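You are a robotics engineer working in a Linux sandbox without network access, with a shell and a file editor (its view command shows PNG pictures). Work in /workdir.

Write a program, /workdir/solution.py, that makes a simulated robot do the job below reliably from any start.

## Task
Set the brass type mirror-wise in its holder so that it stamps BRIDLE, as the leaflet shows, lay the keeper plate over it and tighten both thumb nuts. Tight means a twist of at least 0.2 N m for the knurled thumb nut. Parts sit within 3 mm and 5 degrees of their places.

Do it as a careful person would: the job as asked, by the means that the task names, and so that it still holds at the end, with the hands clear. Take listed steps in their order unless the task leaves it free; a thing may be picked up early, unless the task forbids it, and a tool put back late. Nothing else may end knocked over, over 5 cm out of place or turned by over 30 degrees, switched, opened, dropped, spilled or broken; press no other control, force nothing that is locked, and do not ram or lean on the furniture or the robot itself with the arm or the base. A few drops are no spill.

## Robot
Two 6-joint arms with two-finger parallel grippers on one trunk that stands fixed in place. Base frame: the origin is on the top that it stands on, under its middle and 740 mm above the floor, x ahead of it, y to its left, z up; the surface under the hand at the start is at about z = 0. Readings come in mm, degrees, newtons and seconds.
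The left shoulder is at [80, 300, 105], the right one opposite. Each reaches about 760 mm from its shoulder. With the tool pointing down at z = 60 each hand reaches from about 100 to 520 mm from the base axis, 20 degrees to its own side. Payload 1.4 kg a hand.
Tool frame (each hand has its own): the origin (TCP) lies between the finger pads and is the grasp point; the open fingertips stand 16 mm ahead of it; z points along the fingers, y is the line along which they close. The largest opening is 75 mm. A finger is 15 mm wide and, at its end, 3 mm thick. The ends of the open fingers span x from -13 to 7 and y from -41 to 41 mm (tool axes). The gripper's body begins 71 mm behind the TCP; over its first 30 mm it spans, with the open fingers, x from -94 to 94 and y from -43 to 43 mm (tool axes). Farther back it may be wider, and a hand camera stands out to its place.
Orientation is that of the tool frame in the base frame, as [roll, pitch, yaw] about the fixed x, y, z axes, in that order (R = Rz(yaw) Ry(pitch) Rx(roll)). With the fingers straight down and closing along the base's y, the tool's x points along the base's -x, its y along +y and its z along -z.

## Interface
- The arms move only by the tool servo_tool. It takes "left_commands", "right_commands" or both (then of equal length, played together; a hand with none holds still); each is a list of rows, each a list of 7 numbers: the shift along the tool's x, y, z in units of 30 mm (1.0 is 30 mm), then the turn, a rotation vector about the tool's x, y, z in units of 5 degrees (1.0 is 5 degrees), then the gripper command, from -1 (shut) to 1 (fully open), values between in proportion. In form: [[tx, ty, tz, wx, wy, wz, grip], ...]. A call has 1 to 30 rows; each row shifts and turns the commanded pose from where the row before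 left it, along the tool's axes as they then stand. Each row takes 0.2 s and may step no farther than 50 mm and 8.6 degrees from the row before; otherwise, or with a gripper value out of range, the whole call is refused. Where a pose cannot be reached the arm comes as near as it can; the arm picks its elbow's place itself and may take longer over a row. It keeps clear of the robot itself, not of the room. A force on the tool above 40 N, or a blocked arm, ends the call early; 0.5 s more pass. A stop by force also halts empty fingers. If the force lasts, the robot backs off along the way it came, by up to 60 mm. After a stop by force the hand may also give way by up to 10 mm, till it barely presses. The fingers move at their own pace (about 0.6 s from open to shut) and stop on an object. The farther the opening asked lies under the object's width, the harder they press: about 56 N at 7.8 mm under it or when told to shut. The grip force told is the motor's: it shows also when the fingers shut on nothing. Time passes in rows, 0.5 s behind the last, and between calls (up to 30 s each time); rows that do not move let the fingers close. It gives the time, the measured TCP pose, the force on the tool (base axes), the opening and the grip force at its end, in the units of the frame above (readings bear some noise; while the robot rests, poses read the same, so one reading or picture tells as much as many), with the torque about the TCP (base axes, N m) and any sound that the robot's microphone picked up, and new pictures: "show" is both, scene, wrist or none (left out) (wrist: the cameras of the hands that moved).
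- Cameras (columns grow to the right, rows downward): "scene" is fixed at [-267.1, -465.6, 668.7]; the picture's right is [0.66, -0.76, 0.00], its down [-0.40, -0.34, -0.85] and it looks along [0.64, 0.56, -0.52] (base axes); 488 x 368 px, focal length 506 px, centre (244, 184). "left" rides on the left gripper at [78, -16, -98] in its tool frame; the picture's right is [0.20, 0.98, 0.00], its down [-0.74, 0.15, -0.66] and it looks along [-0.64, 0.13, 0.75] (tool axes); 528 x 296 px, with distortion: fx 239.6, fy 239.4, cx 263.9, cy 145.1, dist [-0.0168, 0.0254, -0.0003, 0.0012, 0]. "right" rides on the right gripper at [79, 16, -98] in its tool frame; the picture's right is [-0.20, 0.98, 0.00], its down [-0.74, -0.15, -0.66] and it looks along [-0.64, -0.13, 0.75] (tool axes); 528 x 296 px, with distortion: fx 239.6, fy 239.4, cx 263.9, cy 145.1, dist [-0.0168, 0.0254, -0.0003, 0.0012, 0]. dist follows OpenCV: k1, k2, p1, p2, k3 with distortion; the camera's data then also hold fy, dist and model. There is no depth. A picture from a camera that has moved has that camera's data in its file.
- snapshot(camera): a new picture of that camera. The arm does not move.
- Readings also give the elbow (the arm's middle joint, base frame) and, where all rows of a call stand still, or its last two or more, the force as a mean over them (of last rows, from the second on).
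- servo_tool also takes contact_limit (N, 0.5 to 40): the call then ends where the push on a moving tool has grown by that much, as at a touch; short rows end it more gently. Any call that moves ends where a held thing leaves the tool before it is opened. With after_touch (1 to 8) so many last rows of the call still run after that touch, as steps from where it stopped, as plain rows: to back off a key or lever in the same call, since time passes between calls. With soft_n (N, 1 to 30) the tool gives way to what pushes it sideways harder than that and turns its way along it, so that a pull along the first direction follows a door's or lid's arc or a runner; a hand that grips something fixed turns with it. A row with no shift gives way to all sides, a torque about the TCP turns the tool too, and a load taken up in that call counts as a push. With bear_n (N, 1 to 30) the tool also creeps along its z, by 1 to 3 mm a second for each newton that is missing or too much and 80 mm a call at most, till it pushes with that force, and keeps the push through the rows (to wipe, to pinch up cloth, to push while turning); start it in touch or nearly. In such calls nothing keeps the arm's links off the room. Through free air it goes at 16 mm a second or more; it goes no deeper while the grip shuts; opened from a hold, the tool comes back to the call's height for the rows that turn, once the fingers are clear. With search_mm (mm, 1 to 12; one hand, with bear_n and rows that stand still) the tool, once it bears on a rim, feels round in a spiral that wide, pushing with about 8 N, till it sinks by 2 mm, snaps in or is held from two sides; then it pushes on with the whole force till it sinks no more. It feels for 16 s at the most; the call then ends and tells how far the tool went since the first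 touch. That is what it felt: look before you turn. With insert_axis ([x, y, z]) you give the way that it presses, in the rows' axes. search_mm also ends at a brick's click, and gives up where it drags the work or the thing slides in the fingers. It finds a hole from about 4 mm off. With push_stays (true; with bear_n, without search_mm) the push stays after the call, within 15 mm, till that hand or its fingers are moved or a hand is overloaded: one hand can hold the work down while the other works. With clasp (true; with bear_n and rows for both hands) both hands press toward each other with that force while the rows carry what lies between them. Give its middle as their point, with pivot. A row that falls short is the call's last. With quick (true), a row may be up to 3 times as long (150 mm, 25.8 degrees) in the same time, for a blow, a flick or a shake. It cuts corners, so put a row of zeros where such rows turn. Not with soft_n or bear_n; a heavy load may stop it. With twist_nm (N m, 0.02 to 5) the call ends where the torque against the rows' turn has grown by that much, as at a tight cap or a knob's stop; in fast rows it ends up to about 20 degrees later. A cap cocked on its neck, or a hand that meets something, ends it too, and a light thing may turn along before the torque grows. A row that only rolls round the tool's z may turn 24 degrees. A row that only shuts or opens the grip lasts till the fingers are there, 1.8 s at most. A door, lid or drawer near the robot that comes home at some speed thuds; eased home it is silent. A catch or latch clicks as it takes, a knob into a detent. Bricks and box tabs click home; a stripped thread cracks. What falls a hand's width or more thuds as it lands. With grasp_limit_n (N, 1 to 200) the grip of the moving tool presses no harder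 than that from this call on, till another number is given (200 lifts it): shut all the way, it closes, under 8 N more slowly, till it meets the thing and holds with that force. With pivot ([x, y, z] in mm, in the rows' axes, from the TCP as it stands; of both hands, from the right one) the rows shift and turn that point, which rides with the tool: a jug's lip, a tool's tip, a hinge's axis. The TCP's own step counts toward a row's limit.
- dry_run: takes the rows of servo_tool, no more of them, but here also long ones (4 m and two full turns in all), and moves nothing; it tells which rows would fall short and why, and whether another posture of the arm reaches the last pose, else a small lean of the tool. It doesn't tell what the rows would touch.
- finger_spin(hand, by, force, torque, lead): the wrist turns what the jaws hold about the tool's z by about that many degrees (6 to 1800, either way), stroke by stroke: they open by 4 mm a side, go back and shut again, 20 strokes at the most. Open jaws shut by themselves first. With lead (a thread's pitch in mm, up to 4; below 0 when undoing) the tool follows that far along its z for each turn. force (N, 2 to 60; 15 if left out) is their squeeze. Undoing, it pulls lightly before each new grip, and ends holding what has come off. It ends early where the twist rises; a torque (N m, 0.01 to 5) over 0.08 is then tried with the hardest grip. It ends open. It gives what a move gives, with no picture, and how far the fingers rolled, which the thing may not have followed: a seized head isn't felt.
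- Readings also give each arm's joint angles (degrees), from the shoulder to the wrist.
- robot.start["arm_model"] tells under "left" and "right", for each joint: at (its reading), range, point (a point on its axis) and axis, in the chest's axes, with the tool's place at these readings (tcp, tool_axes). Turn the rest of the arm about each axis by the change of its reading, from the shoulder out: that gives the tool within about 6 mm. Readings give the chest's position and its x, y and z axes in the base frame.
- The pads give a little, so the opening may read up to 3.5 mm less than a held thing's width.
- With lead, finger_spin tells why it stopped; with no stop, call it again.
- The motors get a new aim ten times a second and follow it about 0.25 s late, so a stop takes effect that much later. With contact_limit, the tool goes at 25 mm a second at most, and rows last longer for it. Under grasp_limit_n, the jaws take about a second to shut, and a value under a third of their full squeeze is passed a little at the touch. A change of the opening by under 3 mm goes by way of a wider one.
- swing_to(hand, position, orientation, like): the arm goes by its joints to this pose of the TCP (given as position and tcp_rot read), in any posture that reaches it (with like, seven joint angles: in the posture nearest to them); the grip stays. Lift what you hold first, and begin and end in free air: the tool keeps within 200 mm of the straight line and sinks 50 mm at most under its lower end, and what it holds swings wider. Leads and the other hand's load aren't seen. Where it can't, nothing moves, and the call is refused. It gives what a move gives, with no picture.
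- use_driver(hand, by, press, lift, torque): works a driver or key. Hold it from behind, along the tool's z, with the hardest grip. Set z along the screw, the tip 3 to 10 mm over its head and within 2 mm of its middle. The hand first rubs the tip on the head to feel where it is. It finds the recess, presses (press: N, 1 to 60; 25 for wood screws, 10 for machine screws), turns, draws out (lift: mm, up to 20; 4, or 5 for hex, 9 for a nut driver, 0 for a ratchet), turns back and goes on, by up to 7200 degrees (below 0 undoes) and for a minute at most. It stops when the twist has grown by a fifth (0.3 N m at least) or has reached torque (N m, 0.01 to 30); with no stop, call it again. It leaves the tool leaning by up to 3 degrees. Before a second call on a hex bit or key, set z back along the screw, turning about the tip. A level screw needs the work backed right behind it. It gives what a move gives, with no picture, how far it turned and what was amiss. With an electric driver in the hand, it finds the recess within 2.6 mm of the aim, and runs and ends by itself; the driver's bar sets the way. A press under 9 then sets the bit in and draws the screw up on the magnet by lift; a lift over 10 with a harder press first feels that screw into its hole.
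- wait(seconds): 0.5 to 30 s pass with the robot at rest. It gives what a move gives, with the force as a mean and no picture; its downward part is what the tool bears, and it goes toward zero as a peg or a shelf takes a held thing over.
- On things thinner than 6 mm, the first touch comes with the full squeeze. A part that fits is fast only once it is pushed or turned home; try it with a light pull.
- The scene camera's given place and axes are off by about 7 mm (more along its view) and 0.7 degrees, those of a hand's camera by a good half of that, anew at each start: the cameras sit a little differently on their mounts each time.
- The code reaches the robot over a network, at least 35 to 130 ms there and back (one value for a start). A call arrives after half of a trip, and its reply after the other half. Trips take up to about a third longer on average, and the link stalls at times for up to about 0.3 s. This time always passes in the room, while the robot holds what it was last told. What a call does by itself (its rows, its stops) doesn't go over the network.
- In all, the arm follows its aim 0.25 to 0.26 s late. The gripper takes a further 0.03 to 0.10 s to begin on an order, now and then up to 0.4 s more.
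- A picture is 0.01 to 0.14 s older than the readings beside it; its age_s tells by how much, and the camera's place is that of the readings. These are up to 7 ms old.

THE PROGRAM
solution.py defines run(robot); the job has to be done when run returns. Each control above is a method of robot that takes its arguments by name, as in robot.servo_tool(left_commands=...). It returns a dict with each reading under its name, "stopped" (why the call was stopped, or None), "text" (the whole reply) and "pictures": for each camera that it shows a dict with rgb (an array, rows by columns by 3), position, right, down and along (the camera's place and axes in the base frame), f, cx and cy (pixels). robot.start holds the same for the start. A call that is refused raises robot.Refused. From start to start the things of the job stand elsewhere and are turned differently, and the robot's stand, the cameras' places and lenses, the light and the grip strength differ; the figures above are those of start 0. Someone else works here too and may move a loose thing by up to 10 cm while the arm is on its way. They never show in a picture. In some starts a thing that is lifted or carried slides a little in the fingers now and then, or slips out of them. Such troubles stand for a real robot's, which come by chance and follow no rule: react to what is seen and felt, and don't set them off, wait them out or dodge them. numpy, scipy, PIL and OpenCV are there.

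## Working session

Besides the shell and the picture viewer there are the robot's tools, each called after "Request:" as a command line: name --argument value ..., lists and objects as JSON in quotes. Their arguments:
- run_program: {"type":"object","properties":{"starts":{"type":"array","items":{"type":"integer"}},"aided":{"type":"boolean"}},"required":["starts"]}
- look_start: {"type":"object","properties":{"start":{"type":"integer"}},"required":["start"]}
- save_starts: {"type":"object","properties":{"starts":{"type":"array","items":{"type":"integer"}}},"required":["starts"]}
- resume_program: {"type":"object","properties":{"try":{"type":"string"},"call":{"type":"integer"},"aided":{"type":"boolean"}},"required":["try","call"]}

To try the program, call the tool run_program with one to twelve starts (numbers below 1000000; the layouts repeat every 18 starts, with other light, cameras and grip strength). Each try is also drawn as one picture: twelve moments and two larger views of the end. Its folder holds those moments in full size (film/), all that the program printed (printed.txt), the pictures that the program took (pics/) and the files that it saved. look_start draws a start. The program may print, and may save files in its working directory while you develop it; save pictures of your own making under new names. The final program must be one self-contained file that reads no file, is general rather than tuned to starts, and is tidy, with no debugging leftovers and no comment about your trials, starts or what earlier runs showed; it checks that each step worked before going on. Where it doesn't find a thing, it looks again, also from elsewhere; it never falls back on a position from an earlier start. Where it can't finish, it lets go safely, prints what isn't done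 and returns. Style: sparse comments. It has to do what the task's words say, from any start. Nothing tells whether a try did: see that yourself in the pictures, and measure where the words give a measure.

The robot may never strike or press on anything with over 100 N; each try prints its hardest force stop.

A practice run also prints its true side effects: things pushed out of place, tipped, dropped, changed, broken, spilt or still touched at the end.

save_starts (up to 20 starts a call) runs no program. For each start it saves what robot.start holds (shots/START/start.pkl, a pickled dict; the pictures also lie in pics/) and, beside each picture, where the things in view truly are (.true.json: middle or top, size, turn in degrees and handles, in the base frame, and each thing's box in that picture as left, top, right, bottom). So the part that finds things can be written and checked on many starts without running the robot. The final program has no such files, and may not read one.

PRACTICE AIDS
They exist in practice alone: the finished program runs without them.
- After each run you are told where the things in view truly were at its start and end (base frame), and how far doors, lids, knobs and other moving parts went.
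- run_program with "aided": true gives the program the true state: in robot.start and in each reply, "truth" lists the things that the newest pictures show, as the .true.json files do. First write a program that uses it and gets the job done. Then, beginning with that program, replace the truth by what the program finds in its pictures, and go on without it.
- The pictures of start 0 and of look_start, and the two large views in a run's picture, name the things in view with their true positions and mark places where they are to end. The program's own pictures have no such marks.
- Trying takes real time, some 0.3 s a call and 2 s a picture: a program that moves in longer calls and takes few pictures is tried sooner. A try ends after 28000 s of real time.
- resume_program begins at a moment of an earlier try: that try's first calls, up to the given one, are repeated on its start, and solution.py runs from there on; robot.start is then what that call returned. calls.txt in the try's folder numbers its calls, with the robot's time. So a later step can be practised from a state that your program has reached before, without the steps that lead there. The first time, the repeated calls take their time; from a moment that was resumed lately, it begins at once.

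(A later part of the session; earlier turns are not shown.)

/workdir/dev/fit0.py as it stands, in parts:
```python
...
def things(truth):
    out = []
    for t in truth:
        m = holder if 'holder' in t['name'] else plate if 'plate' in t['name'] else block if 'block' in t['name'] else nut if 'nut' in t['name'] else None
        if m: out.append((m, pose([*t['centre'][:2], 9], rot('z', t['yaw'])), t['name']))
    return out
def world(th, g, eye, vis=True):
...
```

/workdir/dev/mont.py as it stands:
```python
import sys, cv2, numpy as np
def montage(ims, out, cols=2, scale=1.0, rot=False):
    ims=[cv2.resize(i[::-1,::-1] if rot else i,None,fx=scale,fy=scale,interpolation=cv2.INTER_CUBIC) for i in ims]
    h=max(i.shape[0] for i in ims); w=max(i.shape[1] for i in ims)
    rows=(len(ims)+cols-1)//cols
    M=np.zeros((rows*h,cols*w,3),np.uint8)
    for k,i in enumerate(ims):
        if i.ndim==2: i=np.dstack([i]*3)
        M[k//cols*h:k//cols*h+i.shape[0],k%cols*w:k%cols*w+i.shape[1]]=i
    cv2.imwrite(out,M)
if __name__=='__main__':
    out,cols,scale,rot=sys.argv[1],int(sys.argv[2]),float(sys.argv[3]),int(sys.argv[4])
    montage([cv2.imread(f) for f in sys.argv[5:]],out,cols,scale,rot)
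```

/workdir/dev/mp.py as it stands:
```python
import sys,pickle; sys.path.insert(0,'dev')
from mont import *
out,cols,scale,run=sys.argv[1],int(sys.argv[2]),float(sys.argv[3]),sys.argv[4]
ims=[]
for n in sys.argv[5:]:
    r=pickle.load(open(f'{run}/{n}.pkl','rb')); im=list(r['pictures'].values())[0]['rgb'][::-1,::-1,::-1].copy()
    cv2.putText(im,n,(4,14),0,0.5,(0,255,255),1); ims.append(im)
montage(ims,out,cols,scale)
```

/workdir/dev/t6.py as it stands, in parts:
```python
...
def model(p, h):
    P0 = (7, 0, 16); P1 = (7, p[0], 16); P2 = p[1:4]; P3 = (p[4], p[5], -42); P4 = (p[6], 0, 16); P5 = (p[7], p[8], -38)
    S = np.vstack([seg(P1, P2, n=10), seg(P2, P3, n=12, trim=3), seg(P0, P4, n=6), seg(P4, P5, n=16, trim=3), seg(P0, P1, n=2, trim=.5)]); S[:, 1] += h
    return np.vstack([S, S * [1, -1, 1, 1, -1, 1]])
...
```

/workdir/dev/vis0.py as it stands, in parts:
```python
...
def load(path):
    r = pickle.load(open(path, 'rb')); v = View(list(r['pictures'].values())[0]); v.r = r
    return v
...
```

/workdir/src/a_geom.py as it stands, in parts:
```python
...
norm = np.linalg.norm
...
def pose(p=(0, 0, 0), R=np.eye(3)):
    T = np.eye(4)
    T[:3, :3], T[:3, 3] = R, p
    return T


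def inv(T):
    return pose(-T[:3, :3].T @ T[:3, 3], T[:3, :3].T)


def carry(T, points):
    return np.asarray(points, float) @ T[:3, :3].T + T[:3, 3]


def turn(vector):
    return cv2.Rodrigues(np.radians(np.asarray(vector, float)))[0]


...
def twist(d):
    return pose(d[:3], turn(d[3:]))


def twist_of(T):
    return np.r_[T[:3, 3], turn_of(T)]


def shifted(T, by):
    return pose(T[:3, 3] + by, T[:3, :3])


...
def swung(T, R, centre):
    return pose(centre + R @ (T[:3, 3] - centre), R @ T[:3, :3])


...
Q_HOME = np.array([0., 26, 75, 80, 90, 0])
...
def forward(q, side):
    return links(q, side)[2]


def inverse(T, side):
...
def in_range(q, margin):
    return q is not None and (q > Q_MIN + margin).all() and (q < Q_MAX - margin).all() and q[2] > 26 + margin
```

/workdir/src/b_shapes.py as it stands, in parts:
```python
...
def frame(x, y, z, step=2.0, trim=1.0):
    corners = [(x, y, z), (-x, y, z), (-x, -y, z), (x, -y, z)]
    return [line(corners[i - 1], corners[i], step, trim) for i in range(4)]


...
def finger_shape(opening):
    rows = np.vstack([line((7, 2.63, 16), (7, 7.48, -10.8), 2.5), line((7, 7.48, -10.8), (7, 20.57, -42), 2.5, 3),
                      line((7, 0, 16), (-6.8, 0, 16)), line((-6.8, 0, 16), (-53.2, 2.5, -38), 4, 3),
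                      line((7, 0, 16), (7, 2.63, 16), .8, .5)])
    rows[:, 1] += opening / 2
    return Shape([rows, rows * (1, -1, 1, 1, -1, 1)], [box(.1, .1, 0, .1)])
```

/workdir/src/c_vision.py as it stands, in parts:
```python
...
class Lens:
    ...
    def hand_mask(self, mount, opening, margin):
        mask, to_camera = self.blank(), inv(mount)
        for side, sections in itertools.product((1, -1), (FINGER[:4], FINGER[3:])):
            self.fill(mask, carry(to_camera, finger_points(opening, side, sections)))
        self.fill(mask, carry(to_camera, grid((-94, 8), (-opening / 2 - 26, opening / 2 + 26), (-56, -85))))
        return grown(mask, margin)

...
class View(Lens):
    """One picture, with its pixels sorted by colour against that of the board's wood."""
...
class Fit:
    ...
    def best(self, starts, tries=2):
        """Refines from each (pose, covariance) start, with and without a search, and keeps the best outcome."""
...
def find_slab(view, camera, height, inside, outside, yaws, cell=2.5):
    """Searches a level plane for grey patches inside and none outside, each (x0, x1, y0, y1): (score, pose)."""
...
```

```bash
cd /workdir; python3 dev/mp.py /tmp/m.png 3 1 runs/004_start0 v00 v02 v04 v06 v08 v10 v12 v14 v16 v18 v20 v24 v26 v28 v29 2>&1 | tail -3; cat dev/fit0.py | head -80
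```

```text
import sys; sys.path.insert(0,'/workdir/dev')
from vis0 import *
from scipy.optimize import least_squares
def seg(a, b, step=2.5, trim=1.0, n=None):
    a, b = np.array(a, float), np.array(b, float); L = np.linalg.norm(b - a); d = (b - a) / L
    n = n or max(1, int(round((L - 2 * trim) / step)))
    t = trim + (np.arange(n) + .5) / n * (L - 2 * trim)
    return np.c_[a + t[:, None] * d, np.tile(d, (n, 1))]
def rect(x, y, z, nx, ny, trim=1.0):
    return [seg((-x, s * y, z), (x, s * y, z), trim=trim, n=nx) for s in (1, -1)] + [seg((s * x, -y, z), (s * x, y, z), trim=trim, n=ny) for s in (1, -1)]
def posts(x, y, z0, z1, n): return [seg((a * x, b * y, z0), (a * x, b * y, z1), n=n) for a in (1, -1) for b in (1, -1)]
def ring(c, r, n=16):
    t = np.arange(n) * 2 * np.pi / n
    return np.c_[c[0] + r * np.cos(t), c[1] + r * np.sin(t), 0 * t + c[2], -np.sin(t), np.cos(t), 0 * t]
def flanks(c, r, z1, eye, n):
    d = eye[:2] - c[:2]; a = np.arctan2(d[1], d[0]); b = np.arccos(min(1, r / np.linalg.norm(d)))
    return [seg((c[0] + r * np.cos(t), c[1] + r * np.sin(t), c[2]), (c[0] + r * np.cos(t), c[1] + r * np.sin(t), z1), n=n) for t in (a + b, a - b)]
def hidden(P, eye, boxes, eps=0.3):
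    out = np.zeros(len(P), bool); d = eye - P; d[np.abs(d) < 1e-9] = 1e-9
    for lo, hi in boxes:
        a, b = (np.array(lo) + eps - P) / d, (np.array(hi) - eps - P) / d
        t0, t1 = np.minimum(a, b).max(1), np.maximum(a, b).min(1)
        out |= (t1 > np.maximum(t0, 0)) & (t0 < 1)
    return out
G = dict(hx=118, hy=29, hz=16, px=61, py=16.5, pz=8, sx=97, sr=3, sz=34, kx=116, ky=23, kz=8, k0=10, qx=61, qy=12, ox=97, orr=4.5,
         bx=10, by=16, fz=8, ty=11, tz=32, nr=13, nz=12, nh=3.5)
def holder(g, eye):
    S = rect(g['hx'], g['hy'], g['hz'], 50, 14) + rect(g['hx'], g['hy'], 0, 50, 14) + posts(g['hx'], g['hy'], 0, g['hz'], 4) + rect(g['px'], g['py'], g['hz'], 30, 8) + rect(g['px'], g['py'], g['pz'], 30, 8)
    for s in (1, -1): S += flanks(np.array([s * g['sx'], 0, g['hz']]), g['sr'], g['sz'], eye, 6)
    B = [((-g['hx'], -g['hy'], 0), (g['hx'], g['hy'], g['pz']))]
    for s in (1, -1):
        for a, b in (((s * g['px'], -g['hy'], 0), (s * g['hx'], g['hy'], g['hz'])), ((-g['hx'], s * g['py'], 0), (g['hx'], s * g['hy'], g['hz']))):
            B.append((np.minimum(a, b), np.maximum(a, b)))
    return np.vstack(S), B
def plate(g, eye):
    S = rect(g['kx'], g['ky'], g['k0'] + g['kz'], 50, 10, 7) + rect(g['kx'], g['ky'], g['k0'], 50, 10, 7) + rect(g['qx'], g['qy'], g['k0'] + g['kz'], 30, 6) + rect(g['qx'], g['qy'], g['k0'], 30, 6)
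    S += [ring((s * g['ox'], 0, g['k0'] + g['kz']), g['orr']) for s in (1, -1)]
    B = []
    for s in (1, -1):
        for a, b in (((s * g['qx'], -g['ky'], g['k0']), (s * g['kx'], g['ky'], g['k0'] + g['kz'])), ((-g['kx'], s * g['qy'], g['k0']), (g['kx'], s * g['ky'], g['k0'] + g['kz']))):
            B.append((np.minimum(a, b), np.maximum(a, b)))
    return np.vstack(S), B
def block(g, eye):
    S = rect(g['bx'], g['by'], 0, 7, 10) + rect(g['bx'], g['ty'], g['tz'], 7, 8) + posts(g['bx'], g['ty'], g['fz'], g['tz'], 8) + posts(g['bx'], g['by'], 0, g['fz'], 3)
    for s in (1, -1):
        S += [seg((-g['bx'], s * g['by'], g['fz']), (g['bx'], s * g['by'], g['fz']), n=7)]
        S += [seg((a * g['bx'], s * g['ty'], g['fz']), (a * g['bx'], s * g['by'], g['fz']), n=2, trim=.7) for a in (1, -1)]
    return np.vstack(S), [((-g['bx'], -g['by'], 0), (g['bx'], g['by'], g['fz'])), ((-g['bx'], -g['ty'], 0), (g['bx'], g['ty'], g['tz']))]
def nut(g, eye):
    a = ring((0, 0, 0), g['nr'], 24); b = ring((0, 0, g['nz']), g['nr'], 24)
    k = (a[:, :2] * (eye[:2] - a[:, :2])).sum(1) > 0
    S = np.vstack([np.where(k[:, None], a, b), ring((0, 0, g['nz']), g['nh'], 8)] + flanks(np.zeros(3), g['nr'], g['nz'], eye, 3))
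    return S, [((-9, -9, 0), (9, 9, g['nz']))]
def things(truth):
    out = []
    for t in truth:
        m = holder if 'holder' in t['name'] else plate if 'plate' in t['name'] else block if 'block' in t['name'] else nut if 'nut' in t['name'] else None
        if m: out.append((m, pose([*t['centre'][:2], 9], rot('z', t['yaw'])), t['name']))
    return out
def world(th, g, eye, vis=True):
    S, own = [], []
    parts = [(m(g, tf(inv(T), eye)), T) for m, T, _ in th]
    for i, ((s, B), T) in enumerate(parts):
        S.append(np.c_[tf(T, s[:, :3]), s[:, 3:] @ T[:3, :3].T]); own += [i] * len(s)
    S = np.vstack(S)
    if not vis: return S
    h = np.zeros(len(S), bool)
    for (s, B), T in parts: h |= hidden(tf(inv(T), S[:, :3]), tf(inv(T), eye), B)
    return S, ~h, np.array(own)
def project(v, C, S):
    P = tf(inv(C), S[:, :3]); uv = v.pix(P); t = v.pix(tf(inv(C), S[:, :3] + 0.5 * S[:, 3:])) - uv
    L = np.linalg.norm(t, axis=1); t /= L[:, None] + 1e-9
    H, W = v.mask.shape
    good = (P[:, 2] > 30) & (uv[:, 0] > 3) & (uv[:, 0] < W - 4) & (uv[:, 1] > 3) & (uv[:, 1] < H - 4) & (np.hypot(P[:, 0], P[:, 1]) < 1.4 * P[:, 2]) & (L * P[:, 2] / v.f[0] > 0.12)
    i = np.clip(uv, 0, [W - 1, H - 1]).astype(int); good &= v.mask[i[:, 1], i[:, 0]] == 0
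    return uv, np.c_[-t[:, 1], t[:, 0]], good
def sample(img, uv): return cv2.remap(img, uv[..., 0].astype(np.float32), uv[..., 1].astype(np.float32), cv2.INTER_LINEAR, borderMode=cv2.BORDER_REPLICATE)
def find(v, uv, n, reach):
    s = np.arange(-reach - 1, reach + 1.01, .25); t = np.c_[n[:, 1], -n[:, 0]]
    p = sum(sample(v.img, uv[:, None] + s[None, :, None] * n[:, None] + k * t[:, None]) for k in (-1, 0, 1)) / 3
```

View /tmp/m.png

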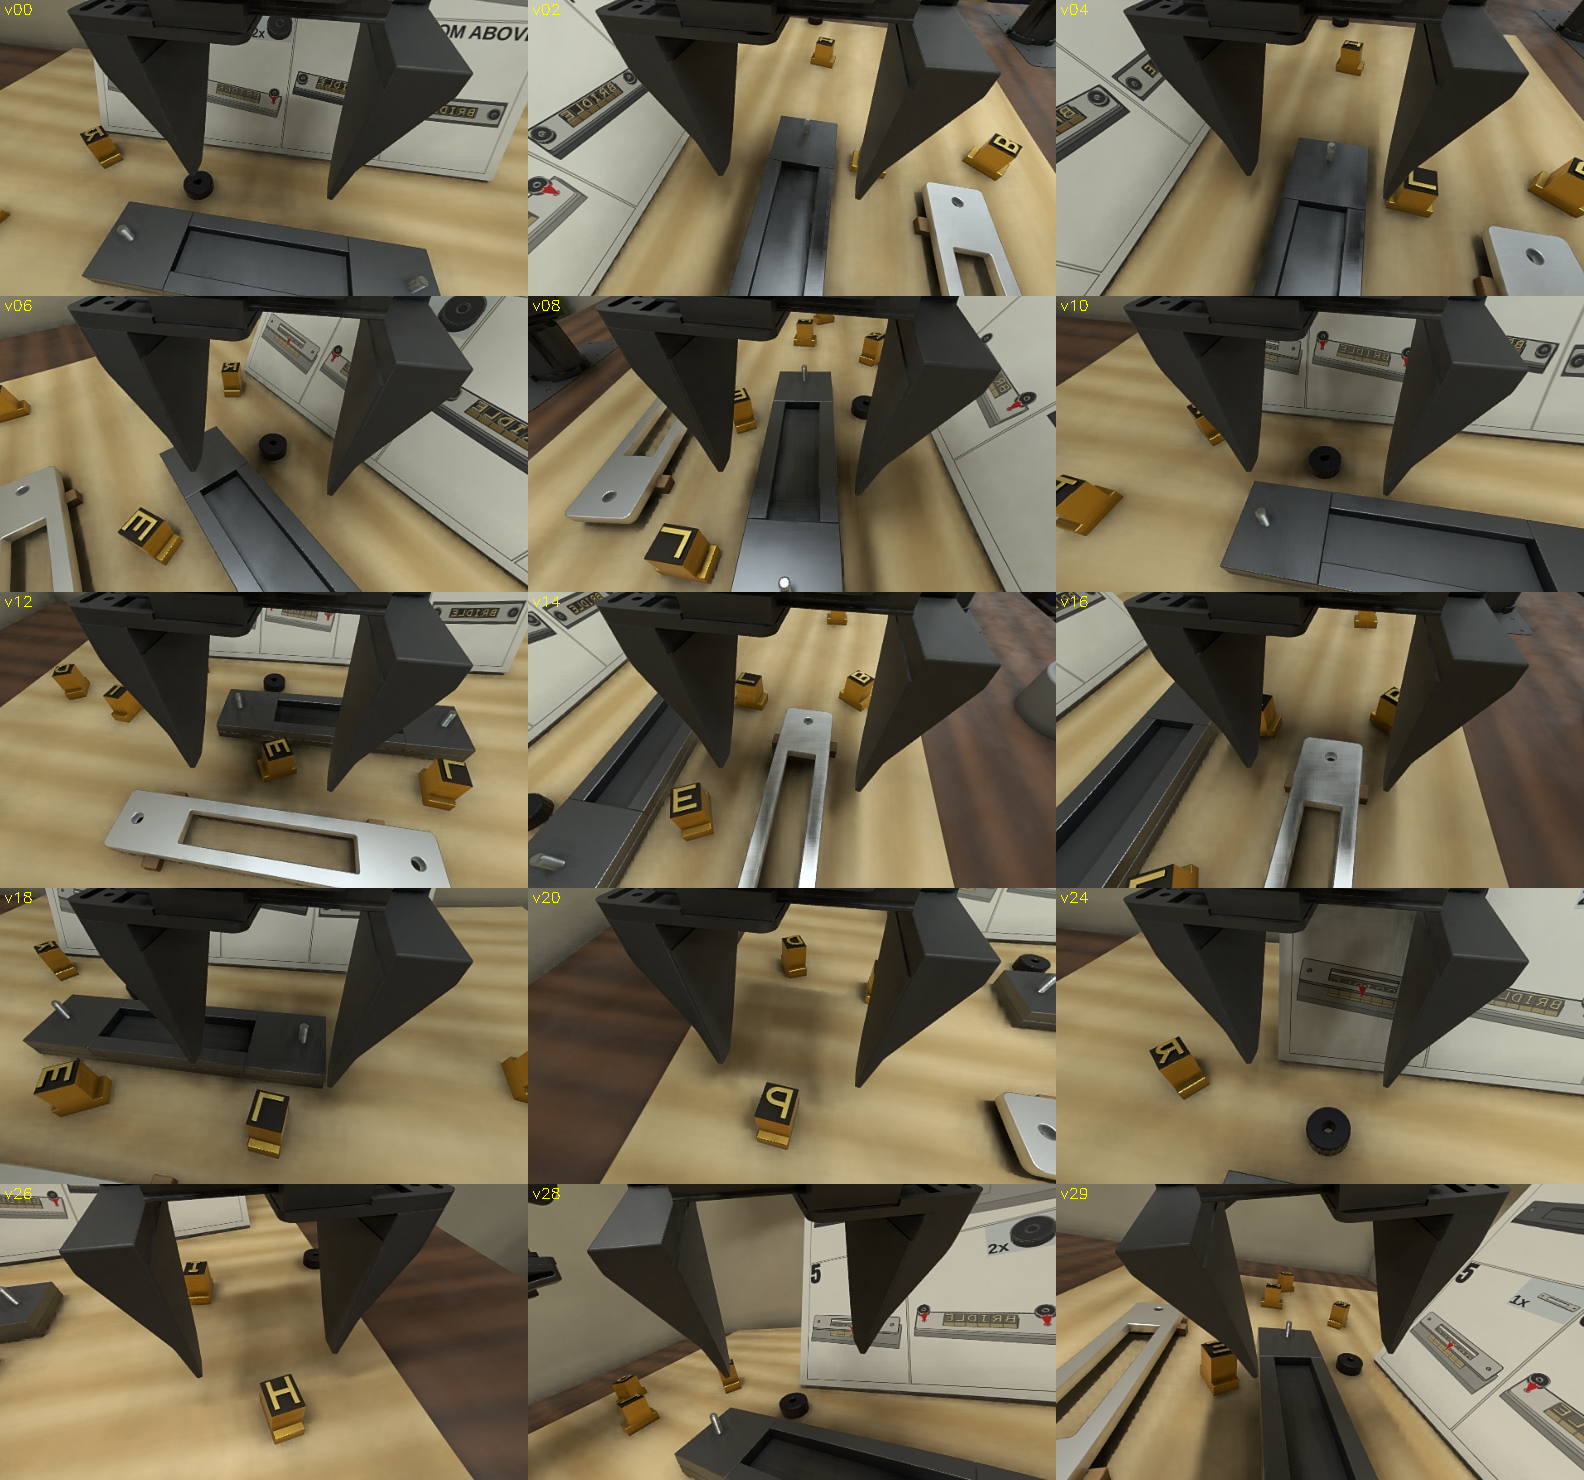

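```bash
cd /workdir; cat dev/kin0.py; echo ------; cat dev/t5.py | head -70; echo -----; cat runs/004_start0/solution.py | tail -40; head -c 1500 runs/004_start0/calls.txt
```

```text
import sys; sys.path.insert(0,'dev')
from base import *
d=pickle.load(open('shots/0/start.pkl','rb'))
def fk(m,q,chest=np.array([0,0,104.9])):
    R=np.eye(3); t=np.zeros(3)
    for j in range(7):
        a=np.array(m['axis'][j],float)
        if not a.any(): continue
        a/=np.linalg.norm(a); p=np.array(m['point'][j])
        Rj=Rot.from_rotvec(a*np.radians(q[j]-m['at'][j])).as_matrix()
        t=t+R@(p-Rj@p); R=R@Rj
    return R@np.array(m['tcp'])+t+chest, R@np.array(m['tool_axes']).T
if __name__=='__main__':
  np.set_printoptions(precision=2)
  for i in range(13):
    r=pickle.load(open(f'runs/003_start0/a{i}.pkl','rb')); l=r['last']
    p,R=fk(d['arm_model']['left'],l['left_joint angles'])
    Rr=rpy(l['left_tcp_rot']); pic=r['pictures']['left']
    C=np.array([pic['right'],pic['down'],pic['along']]).T
    print(p-l['left_position'],np.degrees(Rot.from_matrix(R@Rr.T).as_rotvec()), Rr.T@(pic['position']-l['left_position']), np.degrees(Rot.from_matrix(Rr.T@C).as_rotvec()), pic['age_s'])
  for side in ('left','right'):
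    m=d['arm_model'][side]
    q0=[0,0,0,90,90,90,0]
    print(side,fk(m,q0))
    R=np.eye(3); t=np.zeros(3)
    for j in range(7):
        a=np.array(m['axis'][j],float)
        if not a.any(): continue
        a/=np.linalg.norm(a); p=np.array(m['point'][j])
        print(j,R@p+t,R@a)
        Rj=Rot.from_rotvec(a*np.radians(q0[j]-m['at'][j])).as_matrix()
        t=t+R@(p-Rj@p); R=R@Rj
  print(r['truth'])
  for s in range(18):
    e=pickle.load(open(f'shots/{s}/start.pkl','rb'))
    o=[]
    for side in('left','right'):
        pic=e['pictures'][side]; Rr=rpy(e[side+'_tcp_rot']); C=np.array([pic['right'],pic['down'],pic['along']]).T
        o+=[Rr.T@(pic['position']-e[side+'_position']), pic['f'],pic['cx'],pic['cy']]
    print(s,*o,e['chest position'],e['arm_model']['left']['point'][0])
------
from fit0 import *
import json
th = things(json.load(open('/workdir/shots/0/pics/000_scene.true.json'))['things'])
cams, g, dob = pickle.load(open('/workdir/dev/cams0.pkl', 'rb'))
ims = []
for i, l in ((19, 'b'), (23, 'r'), (25, 'i'), (22, 'd'), (18, 'l'), (17, 'e'), (26, 'h'), (20, 'p'), (21, 't')):
    v = load(f'/workdir/runs/004_start0/v{i:02d}.pkl'); openmask(v, v.r['side'])
    t = [x for x in th if f'letter {l} ' in x[2]]
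    if i in cams: C = cams[i]
    else:
        S, vis, own = world(t, g, v.T[:3, 3]); C = coarse(v, v.T, S[vis])
    C, _ = refine(v, C, t, g, (4, 3, 2, 1.5, 1.5))
    im = rectify(v, inv(C) @ t[0][1], -13, 13, -14, 14, 33.7, 12)[..., ::-1].copy()
    for x in range(-10, 11, 2):
        c = (0, 0, 255) if x == 0 else (255, 120, 0)
        for y in range(-10, 11, 2): cv2.circle(im, ((x + 13) * 12, (14 - y) * 12), 1, (0, 0, 255) if x == 0 or y == 0 else (255, 120, 0), -1)
    ims.append(im)
montage(ims, '/workdir/pics/m.png', 5)
-----
            r = s.robot.servo_tool(**{s.side + '_commands': rows[i:i + 30]}, **kw)
            s.take(r)
        s.log.append(dict(cmd=s.cmd, T=s.T, r={k: v for k, v in r.items() if k not in ('pictures', 'truth')}))
        return r
    def go(s, T, rest=1, **kw):
        q0, q1 = ik(s.cmd, s.sg), ik(T, s.sg)
        n = int(max(1, np.ceil(np.linalg.norm(T[:3, 3] - s.cmd[:3, 3]) / 35), np.ceil(np.linalg.norm(rv(inv(s.cmd) @ T)) / 6.5)))
        rows = [s.row(fk(q0 + (q1 - q0) * (i + 1) / n, s.sg)) for i in range(n)]
        rows += [s.row(s.cmd) for _ in range(rest)]
        r = s.send(rows, **kw)
        if r['stopped']: print('stopped', r['stopped'])
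        return r
    def snap(s, name):
        r = s.robot.snapshot(camera=s.side)
        pickle.dump(dict(r, T=s.T, cmd=s.cmd, side=s.side, last={k: v for k, v in s.r.items() if k != 'pictures'}), open(name + '.pkl', 'wb'))
        return r
def run(robot):
    L = Arm(robot, 'left'); R = Arm(robot, 'right')
    n = [0]
    def view(A, at, yaw, h, back=20, lean=0, tag='v'):
        p = np.array([at[0], at[1], 0.]) + rot('z', yaw) @ [back, 0, 0] + [0, 0, h]
        T = least_lean(p, yaw, A.sg, lean)
        if T is None: print('no', at, yaw, h); return
        A.go(T); A.snap('%s%02d' % (tag, n[0])); print(n[0], at, yaw, h, ik(T, A.sg), ik(A.T, A.sg) - ik(A.cmd, A.sg)); n[0] += 1
    for yaw, h, at in [(0, 110, (415, 135)), (-45, 100, (415, 135)), (-90, 100, (415, 135)), (-90, 80, (415, 200)), (-90, 75, (415, 90)), (-130, 90, (415, 135)), (45, 90, (415, 135)), (85, 90, (415, 135)), (85, 75, (415, 60)), (85, 75, (415, 200)),
                       (0, 75, (415, 200)), (0, 75, (415, 70)), (0, 100, (285, 185)), (60, 80, (285, 185)), (-90, 90, (285, 185)), (-90, 70, (285, 260)), (-90, 70, (285, 130)),
                       (0, 70, (355, 187)), (0, 70, (352, 51)), (0, 70, (238, 26)), (0, 70, (270, 440)), (0, 70, (410, 370)), (0, 70, (439, 458)), (0, 70, (501, 318)), (0, 70, (478, 207))]:
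        view(L, at, yaw, h)
    L.go(tool([380, 200, 90], -90, 1))
    for ax in range(3):
        for sgn in (1, -1):
            out = []
            for i in range(8):
                T = L.cmd.copy(); T[ax, 3] += sgn * 1.0
                L.go(T, rest=0); out.append(L.T[:3, 3] - L.cmd[:3, 3])
            print(ax, sgn, np.array(out).T)
    L.go(tool([300, 400, 120], 0, 1))
    for yaw, h, at in [(0, 70, (412, -124)), (0, 70, (270, -170)), (0, 70, (438, -254)), (40, 110, (415, 135)), (90, 90, (415, 100))]:
        view(R, at, yaw, h)
    pickle.dump((L.log, R.log), open('log.pkl', 'wb'))
1 1.8 s servo_tool
2 1.9 s snapshot
3 4.1 s servo_tool
4 4.2 s snapshot
5 6.4 s servo_tool
6 6.5 s snapshot
7 7.7 s servo_tool
8 7.8 s snapshot
9 9.5 s servo_tool
10 9.6 s snapshot
11 11.8 s servo_tool
12 11.9 s snapshot
13 18.1 s servo_tool
14 18.2 s snapshot
15 20.4 s servo_tool
16 20.5 s snapshot
17 21.9 s servo_tool
18 22.1 s snapshot
19 23.7 s servo_tool
20 23.8 s snapshot
21 27.4 s servo_tool
22 27.6 s snapshot
23 29.2 s servo_tool
24 29.3 s snapshot
25 31.3 s servo_tool
26 31.4 s snapshot
27 34.3 s servo_tool
28 34.5 s snapshot
29 40.1 s servo_tool
30 40.2 s snapshot
31 41.6 s servo_tool
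32 41.8 s snapshot
33 43.4 s servo_tool
34 43.5 s snapshot
35 47.2 s servo_tool
36 47.3 s snapshot
37 48.9 s servo_tool
38 49.0 s snapshot
39 50.6 s servo_tool
40 50.7 s snapshot
41 54.0 s servo_tool
42 54.0 s snapshot
43 55.9 s servo_tool
44 56.0 s snapshot
45 57.4 s servo_tool
46 57.5 s snapshot
47 59.3 s servo_tool
48 59.4 s snapshot
49 61.0 s servo_tool
50 61.1 s snapshot
51 64.7 s servo_tool
52 65.5 s servo_tool
53 66.3 s servo_tool
54 67.2 s servo_tool
55 68.0 s servo_tool
56 68.8 s servo_tool
57 69.6 s servo_tool
58 70.4 s servo_tool
59 71.2 s servo_tool
60 72.2 s servo_tool
61 73.0 s servo_tool
62 73.8 s servo_tool
63 74.6 s servo_tool
64 75.4 s servo_tool
65 76.2 s servo_tool
66 77.0 s servo_tool
67 77.8 s servo_tool
68 78.6 s servo_tool
69 79.4 s servo_tool
70 80.2 s servo_tool
71 81.0 s servo_tool
72 81.9 s servo_tool
73 82.7 s servo_tool
74 83.5 s servo_tool
75 84.3 s servo
```

```bash
cd /workdir; cat dev/t4.py | head -80; echo; cat dev/t3.py | head -50; python3 -c "
import pickle
r=pickle.load(open('runs/004_start0/v02.pkl','rb'))
print(r.keys()); print(r['last']['text']); print(r['last'].keys())"
```

```text
from fit0 import *
cams, g, dob = pickle.load(open('/workdir/dev/cams0.pkl', 'rb'))
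ids = list(range(23))
V = {i: load(f'/workdir/runs/004_start0/v{i:02d}.pkl') for i in range(25)}
X0 = np.array([[0.2036, -0.7388, -0.6424, 78.5], [0.9791, 0.1536, 0.1337, -16.3], [-0.0001, -0.6562, 0.7546, -98.1], [0.0, 0.0, 0.0, 1.0]])
Q = {i: ik(V[i].r['T'], 1) for i in V}; Q[-1] = np.array([0.39, 25.62, 76.07, 79.02, 89.6, 0.41])
ids = list(range(20))
for i in ids:
    Tt = cams[i] @ inv(X0); print(i, Q[i].round(0), ik(Tt, 1) - Q[i], np.sign(Q[i] - Q[i - 1]).astype(int), Tt[:3, 3] - V[i].r['T'][:3, 3])
def run(use):
    def model(x, i):
        q = Q[i]; r2 = np.sin(np.radians(q[1])); r3 = np.cos(np.radians(q[1] + q[2] - 90 - 14))
        dq = x[:6] + [0, x[12] * (r2 + .5 * r3), x[13] * r3, 0, 0, 0]
        if 'gain' in use: dq = dq + x[14:20] * (q - [25, 25, 80, 70, 90, 0]) / 57
        if 'lash' in use: dq = dq + x[20:26] * np.clip((q - Q[i - 1]) / 1.5, -1, 1)
        B = pose([60, 300, 0]) @ delta(np.r_[x[26:29] * ('base' in use), x[29:31] * ('tilt' in use), 0]) @ pose([-60, -300, 0])
        return B @ fk(q + dq, 1) @ X0 @ delta(x[6:12])
    def res(x):
        o = []
        for i in ids:
            D = inv(cams[i]) @ model(x, i); o += [*D[:3, 3], *(rv(D) * 2.5)]
        return np.r_[o, x[:6] / 6, x[6:9] / 6, x[9:12] / 1, x[12:26] / 3, x[26:29] / 20, x[29:] / 4]
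    r = least_squares(res, np.zeros(31), loss='soft_l1'); x = r.x
    print(use, 'rms', r.fun[:6 * len(ids)].reshape(-1, 6).std(0), '\n  off', x[:6], 'mount', x[6:12], 'sag', x[12:14], '\n  gain', x[14:20], 'lash', x[20:26], 'base', x[26:])
for use in (['gain'], ['lash'], ['base'], ['base', 'tilt'], ['base', 'lash'], ['base', 'tilt', 'lash', 'gain']): run(use)

from fit0 import *
cams, g, dob = pickle.load(open('/workdir/dev/cams0.pkl', 'rb'))
ids = [i for i in range(20) if i not in eval(sys.argv[1])]
V = {i: load(f'/workdir/runs/004_start0/v{i:02d}.pkl') for i in range(25)}
X0 = np.mean([inv(V[i].r['T']) @ V[i].T for i in (2, 7, 0)], 0); U, _, W = np.linalg.svd(X0[:3, :3]); X0[:3, :3] = U @ W; X0[:3, 3] = [78.5, -16.3, -98.1]
print(repr(X0.round(4).tolist()))
def model(x, T):
    q = ik(T, 1); r2 = np.sin(np.radians(q[1])); r3 = np.cos(np.radians(q[1] + q[2] - 90 - 14))
    return fk(q + x[:6] + [0, x[12] * (r2 + .5 * r3), x[13] * r3, 0, 0, 0], 1) @ X0 @ delta(x[6:12])
def res(x):
    o = []
    for i in ids:
        D = inv(cams[i]) @ model(x, V[i].r['T']); o += [*D[:3, 3], *(rv(D) * 2.5)]
    return np.r_[o, x[:6] / 6, x[6:9] / 6, x[9:12] / 1, x[12:] / 3]
r = least_squares(res, np.zeros(14), loss='soft_l1'); print(r.x)
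for i, e in zip(ids, r.fun[:6 * len(ids)].reshape(-1, 6)):
    M = model(r.x, V[i].r['T']); A = inv(V[i].r['T']) @ M; 
    print(i, (cams[i][:3, 3] - M[:3, 3]), rv(cams[i] @ inv(M)), 'tcp', (cams[i] @ inv(X0) - M @ inv(X0))[:3, 3])
pickle.dump({i: model(r.x, V[i].r['T']) for i in V}, open('/workdir/dev/seed.pkl', 'wb'))
dict_keys(['stopped', 'text', 'taken', 'truth', 'pictures', 'T', 'cmd', 'side', 'last'])
time_s: 6.4
left_position: [414.7, 116.6, 98.5]
left_tcp_rot: [-179.4, -0.2, 90.3]
left_contact_force: [1.7, -0.6, 0.3]
left_moment: [0.03, 0.03, 0.06]
left_gripper_width: 74.9
left_finger_force: 0.0
left_joint angles: [32.6, 35.4, 0.0, 64.2, 81.0, 89.9, -57.1]
left_elbow: [205.5, 209.2, 319.8]
right_position: [397.9, -296.0, 120.1]
right_tcp_rot: [179.6, -1.9, 179.9]
right_contact_force: [-0.7, 0.1, 0.2]
right_moment: [0.01, -0.02, -0.04]
right_gripper_width: 74.9
right_finger_force: 0.1
right_joint angles: [0.4, 26.6, 0.0, 73.2, 82.1, 89.6, 0.5]
right_elbow: [198.9, -300.8, 340.6]
left joints allow a turn about the tool's z of: [60.0, -180.0]
chest position: [0.1, 0.1, 104.9]
chest axes: [[1.0, 0.0, 0.0], [0.0, 1.0, 0.0], [0.0, 0.0, 1.0]]
dict_keys(['stopped', 'text', 'time_s', 'left_position', 'left_tcp_rot', 'left_contact_force', 'left_moment', 'left_gripper_width', 'left_finger_force', 'left_joint angles', 'left_elbow', 'right_position', 'right_tcp_rot', 'right_contact_force', 'right_moment', 'right_gripper_width', 'right_finger_force', 'right_joint angles', 'right_elbow', "left joints allow a turn about the tool's z of", 'chest position', 'chest axes', 'truth'])
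```

```bash
cd /workdir; cat >> src/a_geom.py <<'EOF'


ARM_DOUBT = np.r_[1, 1, 1, 3, 3, 3, 5, 5, 5, .5, .5, 1, 1, .7, .7, 3, 3, 5, .35, .35, .35, .6, .6, .6, .2, .2, .2]
MOUNT, PLAY = slice(15, 21), slice(21, 27)


class Calibration:
    """An arm's errors: joint offsets, shift and tilt of its base, sag, the camera's mount, and local play."""

    def __init__(self, side, drawn_mount, errors):
        self.side, self.drawn_mount, self.errors = side, drawn_mount, errors
        home, moved = (forward(Q_HOME + dq, side)[:3, 3] for dq in (0, errors[:6]))
        self.base = swung(pose(errors[6:9] + home - moved), turn((*errors[9:11], 0)), home)
        self.mount, self.play = drawn_mount @ twist(errors[MOUNT]), twist(errors[PLAY])

    def changed(self, by):
        return Calibration(self.side, self.drawn_mount, self.errors + by)

    def offsets(self, q):
        upper, fore, pitch, roll = np.sin(np.radians([q[1], q[1] + q[2] - 14, q[1:4].sum() - 180, q[4] - 90]))
        return self.errors[:6] + np.r_[0, self.errors[11:15] * (upper + fore / 2 - .9, fore - 1, pitch, roll), 0]

    def tool(self, q):
        return self.base @ forward(q + self.offsets(q), self.side) @ self.play

    def camera(self, q):
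        return self.tool(q) @ self.mount

    def joints(self, T, margin=3.0):
        """The joint readings that put the true tool at T, or None."""
        q = inverse(inv(self.base) @ T @ inv(self.play), self.side)
        if q is not None:
            q = q - self.offsets(q - self.errors[:6])
        return q if in_range(q, margin) else None

    def camera_slopes(self, q):
        back = inv(self.camera(q))
        return np.array([twist_of(back @ self.changed(.01 * d).camera(q)) / .01 for d in np.eye(len(self.errors))]).T
EOF
python3 - <<'EOF'
import re
s=open('/workdir/src/a_geom.py').read()
s=s.replace('''def shifted(T, by):''','''def adjoint(T):
    R, A = T[:3, :3], np.zeros((6, 6))
    A[:3, :3], A[3:, 3:], A[:3, 3:] = R, R, np.radians(np.cross(T[:3, 3], R.T).T)
    return A


def shifted(T, by):''')
open('/workdir/src/a_geom.py','w').write(s)
EOF
cat > src/d_world.py <<'EOF'
# ---------------------------------------------------------------- what is known of the table

FIT_FLOOR = np.diag(np.array([.25, .25, .35, .4, .4, .4]) ** 2)
WORK_AREA = (90, 620), (-380, 620)
SLABS = {
    'holder': (HOLDER, BOARD, 15, [(-112, -65, -24, 24), (-60, 60, -24, 24), (65, 112, -24, 24)],
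               [(-110, 110, 42, 54), (-110, 110, -54, -42), (130, 142, -24, 24), (-142, -130, -24, 24)]),
    'plate': (PLATE, BOARD + PLATE_REST, 7, [(-110, -68, -19, 19), (68, 110, -19, 19)],
              [(-110, 110, 32, 44), (-110, 110, -44, -32), (124, 136, -20, 20), (-136, -124, -20, 20), (-50, 50, -5, 5)]),
}


def resting(shift, angle):
    return np.array([shift, shift, .3, .2, .2, angle])


class Thing:
    """While an arm holds it, its pose is in that arm's tool frame."""

    def __init__(self, name, shape, where, slot):
        self.name, self.shape, self.pose, self.slot = name, shape, where, slot
        self.hand, self.seen, self.misses, self.read_from = None, -1, 0, np.inf

    def where(self):
        return self.hand.tool @ self.pose if self.hand else self.pose

    def centre(self):
        return carry(self.where(), self.shape.centre)


class World:
    def __init__(self):
        self.arms, self.things, self.hints = [], [], []
        self.cov = np.zeros((0, 0))
        self.pictures = 0

    def extend(self, doubt):
        n = len(self.cov)
        self.cov = np.pad(self.cov, (0, len(doubt)))
        slot = np.arange(n, n + len(doubt))
        self.cov[slot, slot] = doubt ** 2
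        return slot

    def add(self, name, shape, where, doubt):
        self.things.append(Thing(name, shape, where, self.extend(doubt)))
        return self.things[-1]

    def all(self, name):
        return [thing for thing in self.things if thing.name == name]

    def get(self, name):
        return next(iter(self.all(name)), None)

    def loosen(self, thing, doubt):
        self.cov[thing.slot, thing.slot] += np.asarray(doubt) ** 2

    def relocate(self, thing, where, doubt, hand=None):
        self.cov[thing.slot, :] = self.cov[:, thing.slot] = 0
        thing.pose, thing.hand, thing.misses = where, hand, 0
        self.loosen(thing, doubt)

    def travelled(self, arm, angle):
        """The local play of an arm is forgotten as its joints move."""
        kept, slot = np.exp(-angle / 25), arm.slot[PLAY]
        change = np.zeros(len(arm.slot))
        change[PLAY] = (kept - 1) * arm.model.errors[PLAY]
        arm.model = arm.model.changed(change)
        self.cov[slot, :] *= kept
        self.cov[:, slot] *= kept
        self.cov[slot, slot] += (1 - kept ** 2) * ARM_DOUBT[PLAY] ** 2

    def expect(self, arm, thing, slopes):
        """A thing's pose in the camera and its slopes over the state; without a thing, the hand's own."""
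        H = np.zeros((6, len(self.cov)))
        if thing is None or thing.hand:
            M = inv(arm.model.mount) @ (thing.pose if thing else np.eye(4))
            H[:, arm.slot[MOUNT]] = -adjoint(inv(M))
        else:
            M = inv(arm.camera) @ thing.pose
            H[:, arm.slot] = -adjoint(inv(M)) @ slopes
        if thing:
            H[:, thing.slot] = np.kron(np.eye(2), thing.pose[:3, :3].T)
        return M, H

    def absorb(self, arm, thing, fit, slopes, floor=FIT_FLOOR):
        noise, total = 2 * np.eye(6) + fit.A @ floor @ fit.A.T, np.zeros(len(self.cov))
        for _ in range(2):
            M, H = self.expect(arm, thing, slopes)
            H = fit.A @ H
            gain = np.linalg.solve(H @ self.cov @ H.T + noise, H @ self.cov).T
            step = gain @ (fit.b - fit.A @ twist_of(inv(fit.M) @ M) + H @ total) - total
            total += step
            for each in self.arms:
                each.model = each.model.changed(step[each.slot])
            for each in self.things:
                d = step[each.slot]
                each.pose = pose(each.pose[:3, 3] + d[:3], turn(d[3:]) @ each.pose[:3, :3])
        self.cov -= gain @ H @ self.cov
        self.cov = (self.cov + self.cov.T) / 2


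class Sighting:
    """One picture taken in: known things are followed, and what they leave unexplained is searched."""

    def __init__(self, world, arm, picture):
        self.world, self.arm, self.view = world, arm, View(picture)
        self.slopes = arm.model.camera_slopes(arm.q)
        world.pictures += 1
        if arm.finger_fits < 3 and arm.opening > 45 and not arm.held:
            self.fit_fingers()
        self.view.mask = self.view.hand_mask(arm.model.mount, arm.opening, 3 if arm.finger_fits else 20)
        for thing in sorted(world.things, key=self.rank):
            if thing.hand in (None, arm):
                self.follow(thing)
        for name in SLABS:
            if not world.get(name):
                self.find_slab(name)
        if world.get('holder') and not world.get('leaflet'):
            self.find_leaflet()
        self.searched = bool(world.get('holder') and world.get('leaflet'))
        if self.searched:
            self.find_blocks()
            self.find_nuts()

    def rank(self, thing):
        return not thing.hand, thing.name != 'holder', thing.name == 'leaflet', norm(thing.centre() - self.arm.camera[:3, 3])

    def relative(self, thing):
        return self.world.expect(self.arm, thing, self.slopes)[0]

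    def fit(self, thing, starts=(np.eye(4),)):
        M, H = self.world.expect(self.arm, thing, self.slopes)
        cov, eye = H @ self.world.cov @ H.T + FIT_FLOOR, self.arm.camera[:3, 3]
        blockers = [(other.shape, self.relative(other)) for other in self.world.things
                    if other is not thing and other.name != 'leaflet' and other.hand in (None, self.arm)
                    and self.may_hide(other, thing, eye)]
        return Fit(self.view, thing.shape, M, cov, blockers).best([(M @ start, cov) for start in starts])

    @staticmethod
    def may_hide(near, far, eye):
        a, b = near.centre() - eye, far.centre() - eye
        size_a, size_b = (norm(thing.shape.hi - thing.shape.lo) / 2 for thing in (near, far))
        return norm(a) - size_a < norm(b) + size_b and norm(a / norm(a) - b / norm(b)) < size_a / norm(a) + size_b / norm(b)

    def accept(self, thing, fit):
        self.world.absorb(self.arm, thing, fit, self.slopes)
        thing.seen, thing.misses = self.world.pictures, 0

    def fit_fingers(self):
        M, H = self.world.expect(self.arm, None, self.slopes)
        cov, view = H @ self.world.cov @ H.T, self.view
        plain, view.image = view.image, np.log(view.image) / 2
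        fit = Fit(view, finger_shape(self.arm.opening), M, cov).best([(M, cov)], 3)
        view.image, view.tensors = plain, {}
        if fit.support > .6:
            self.world.absorb(self.arm, None, fit, self.slopes, FIT_FLOOR / 2)
            self.arm.finger_fits += 1
EOF
```

```text
(no output)
```

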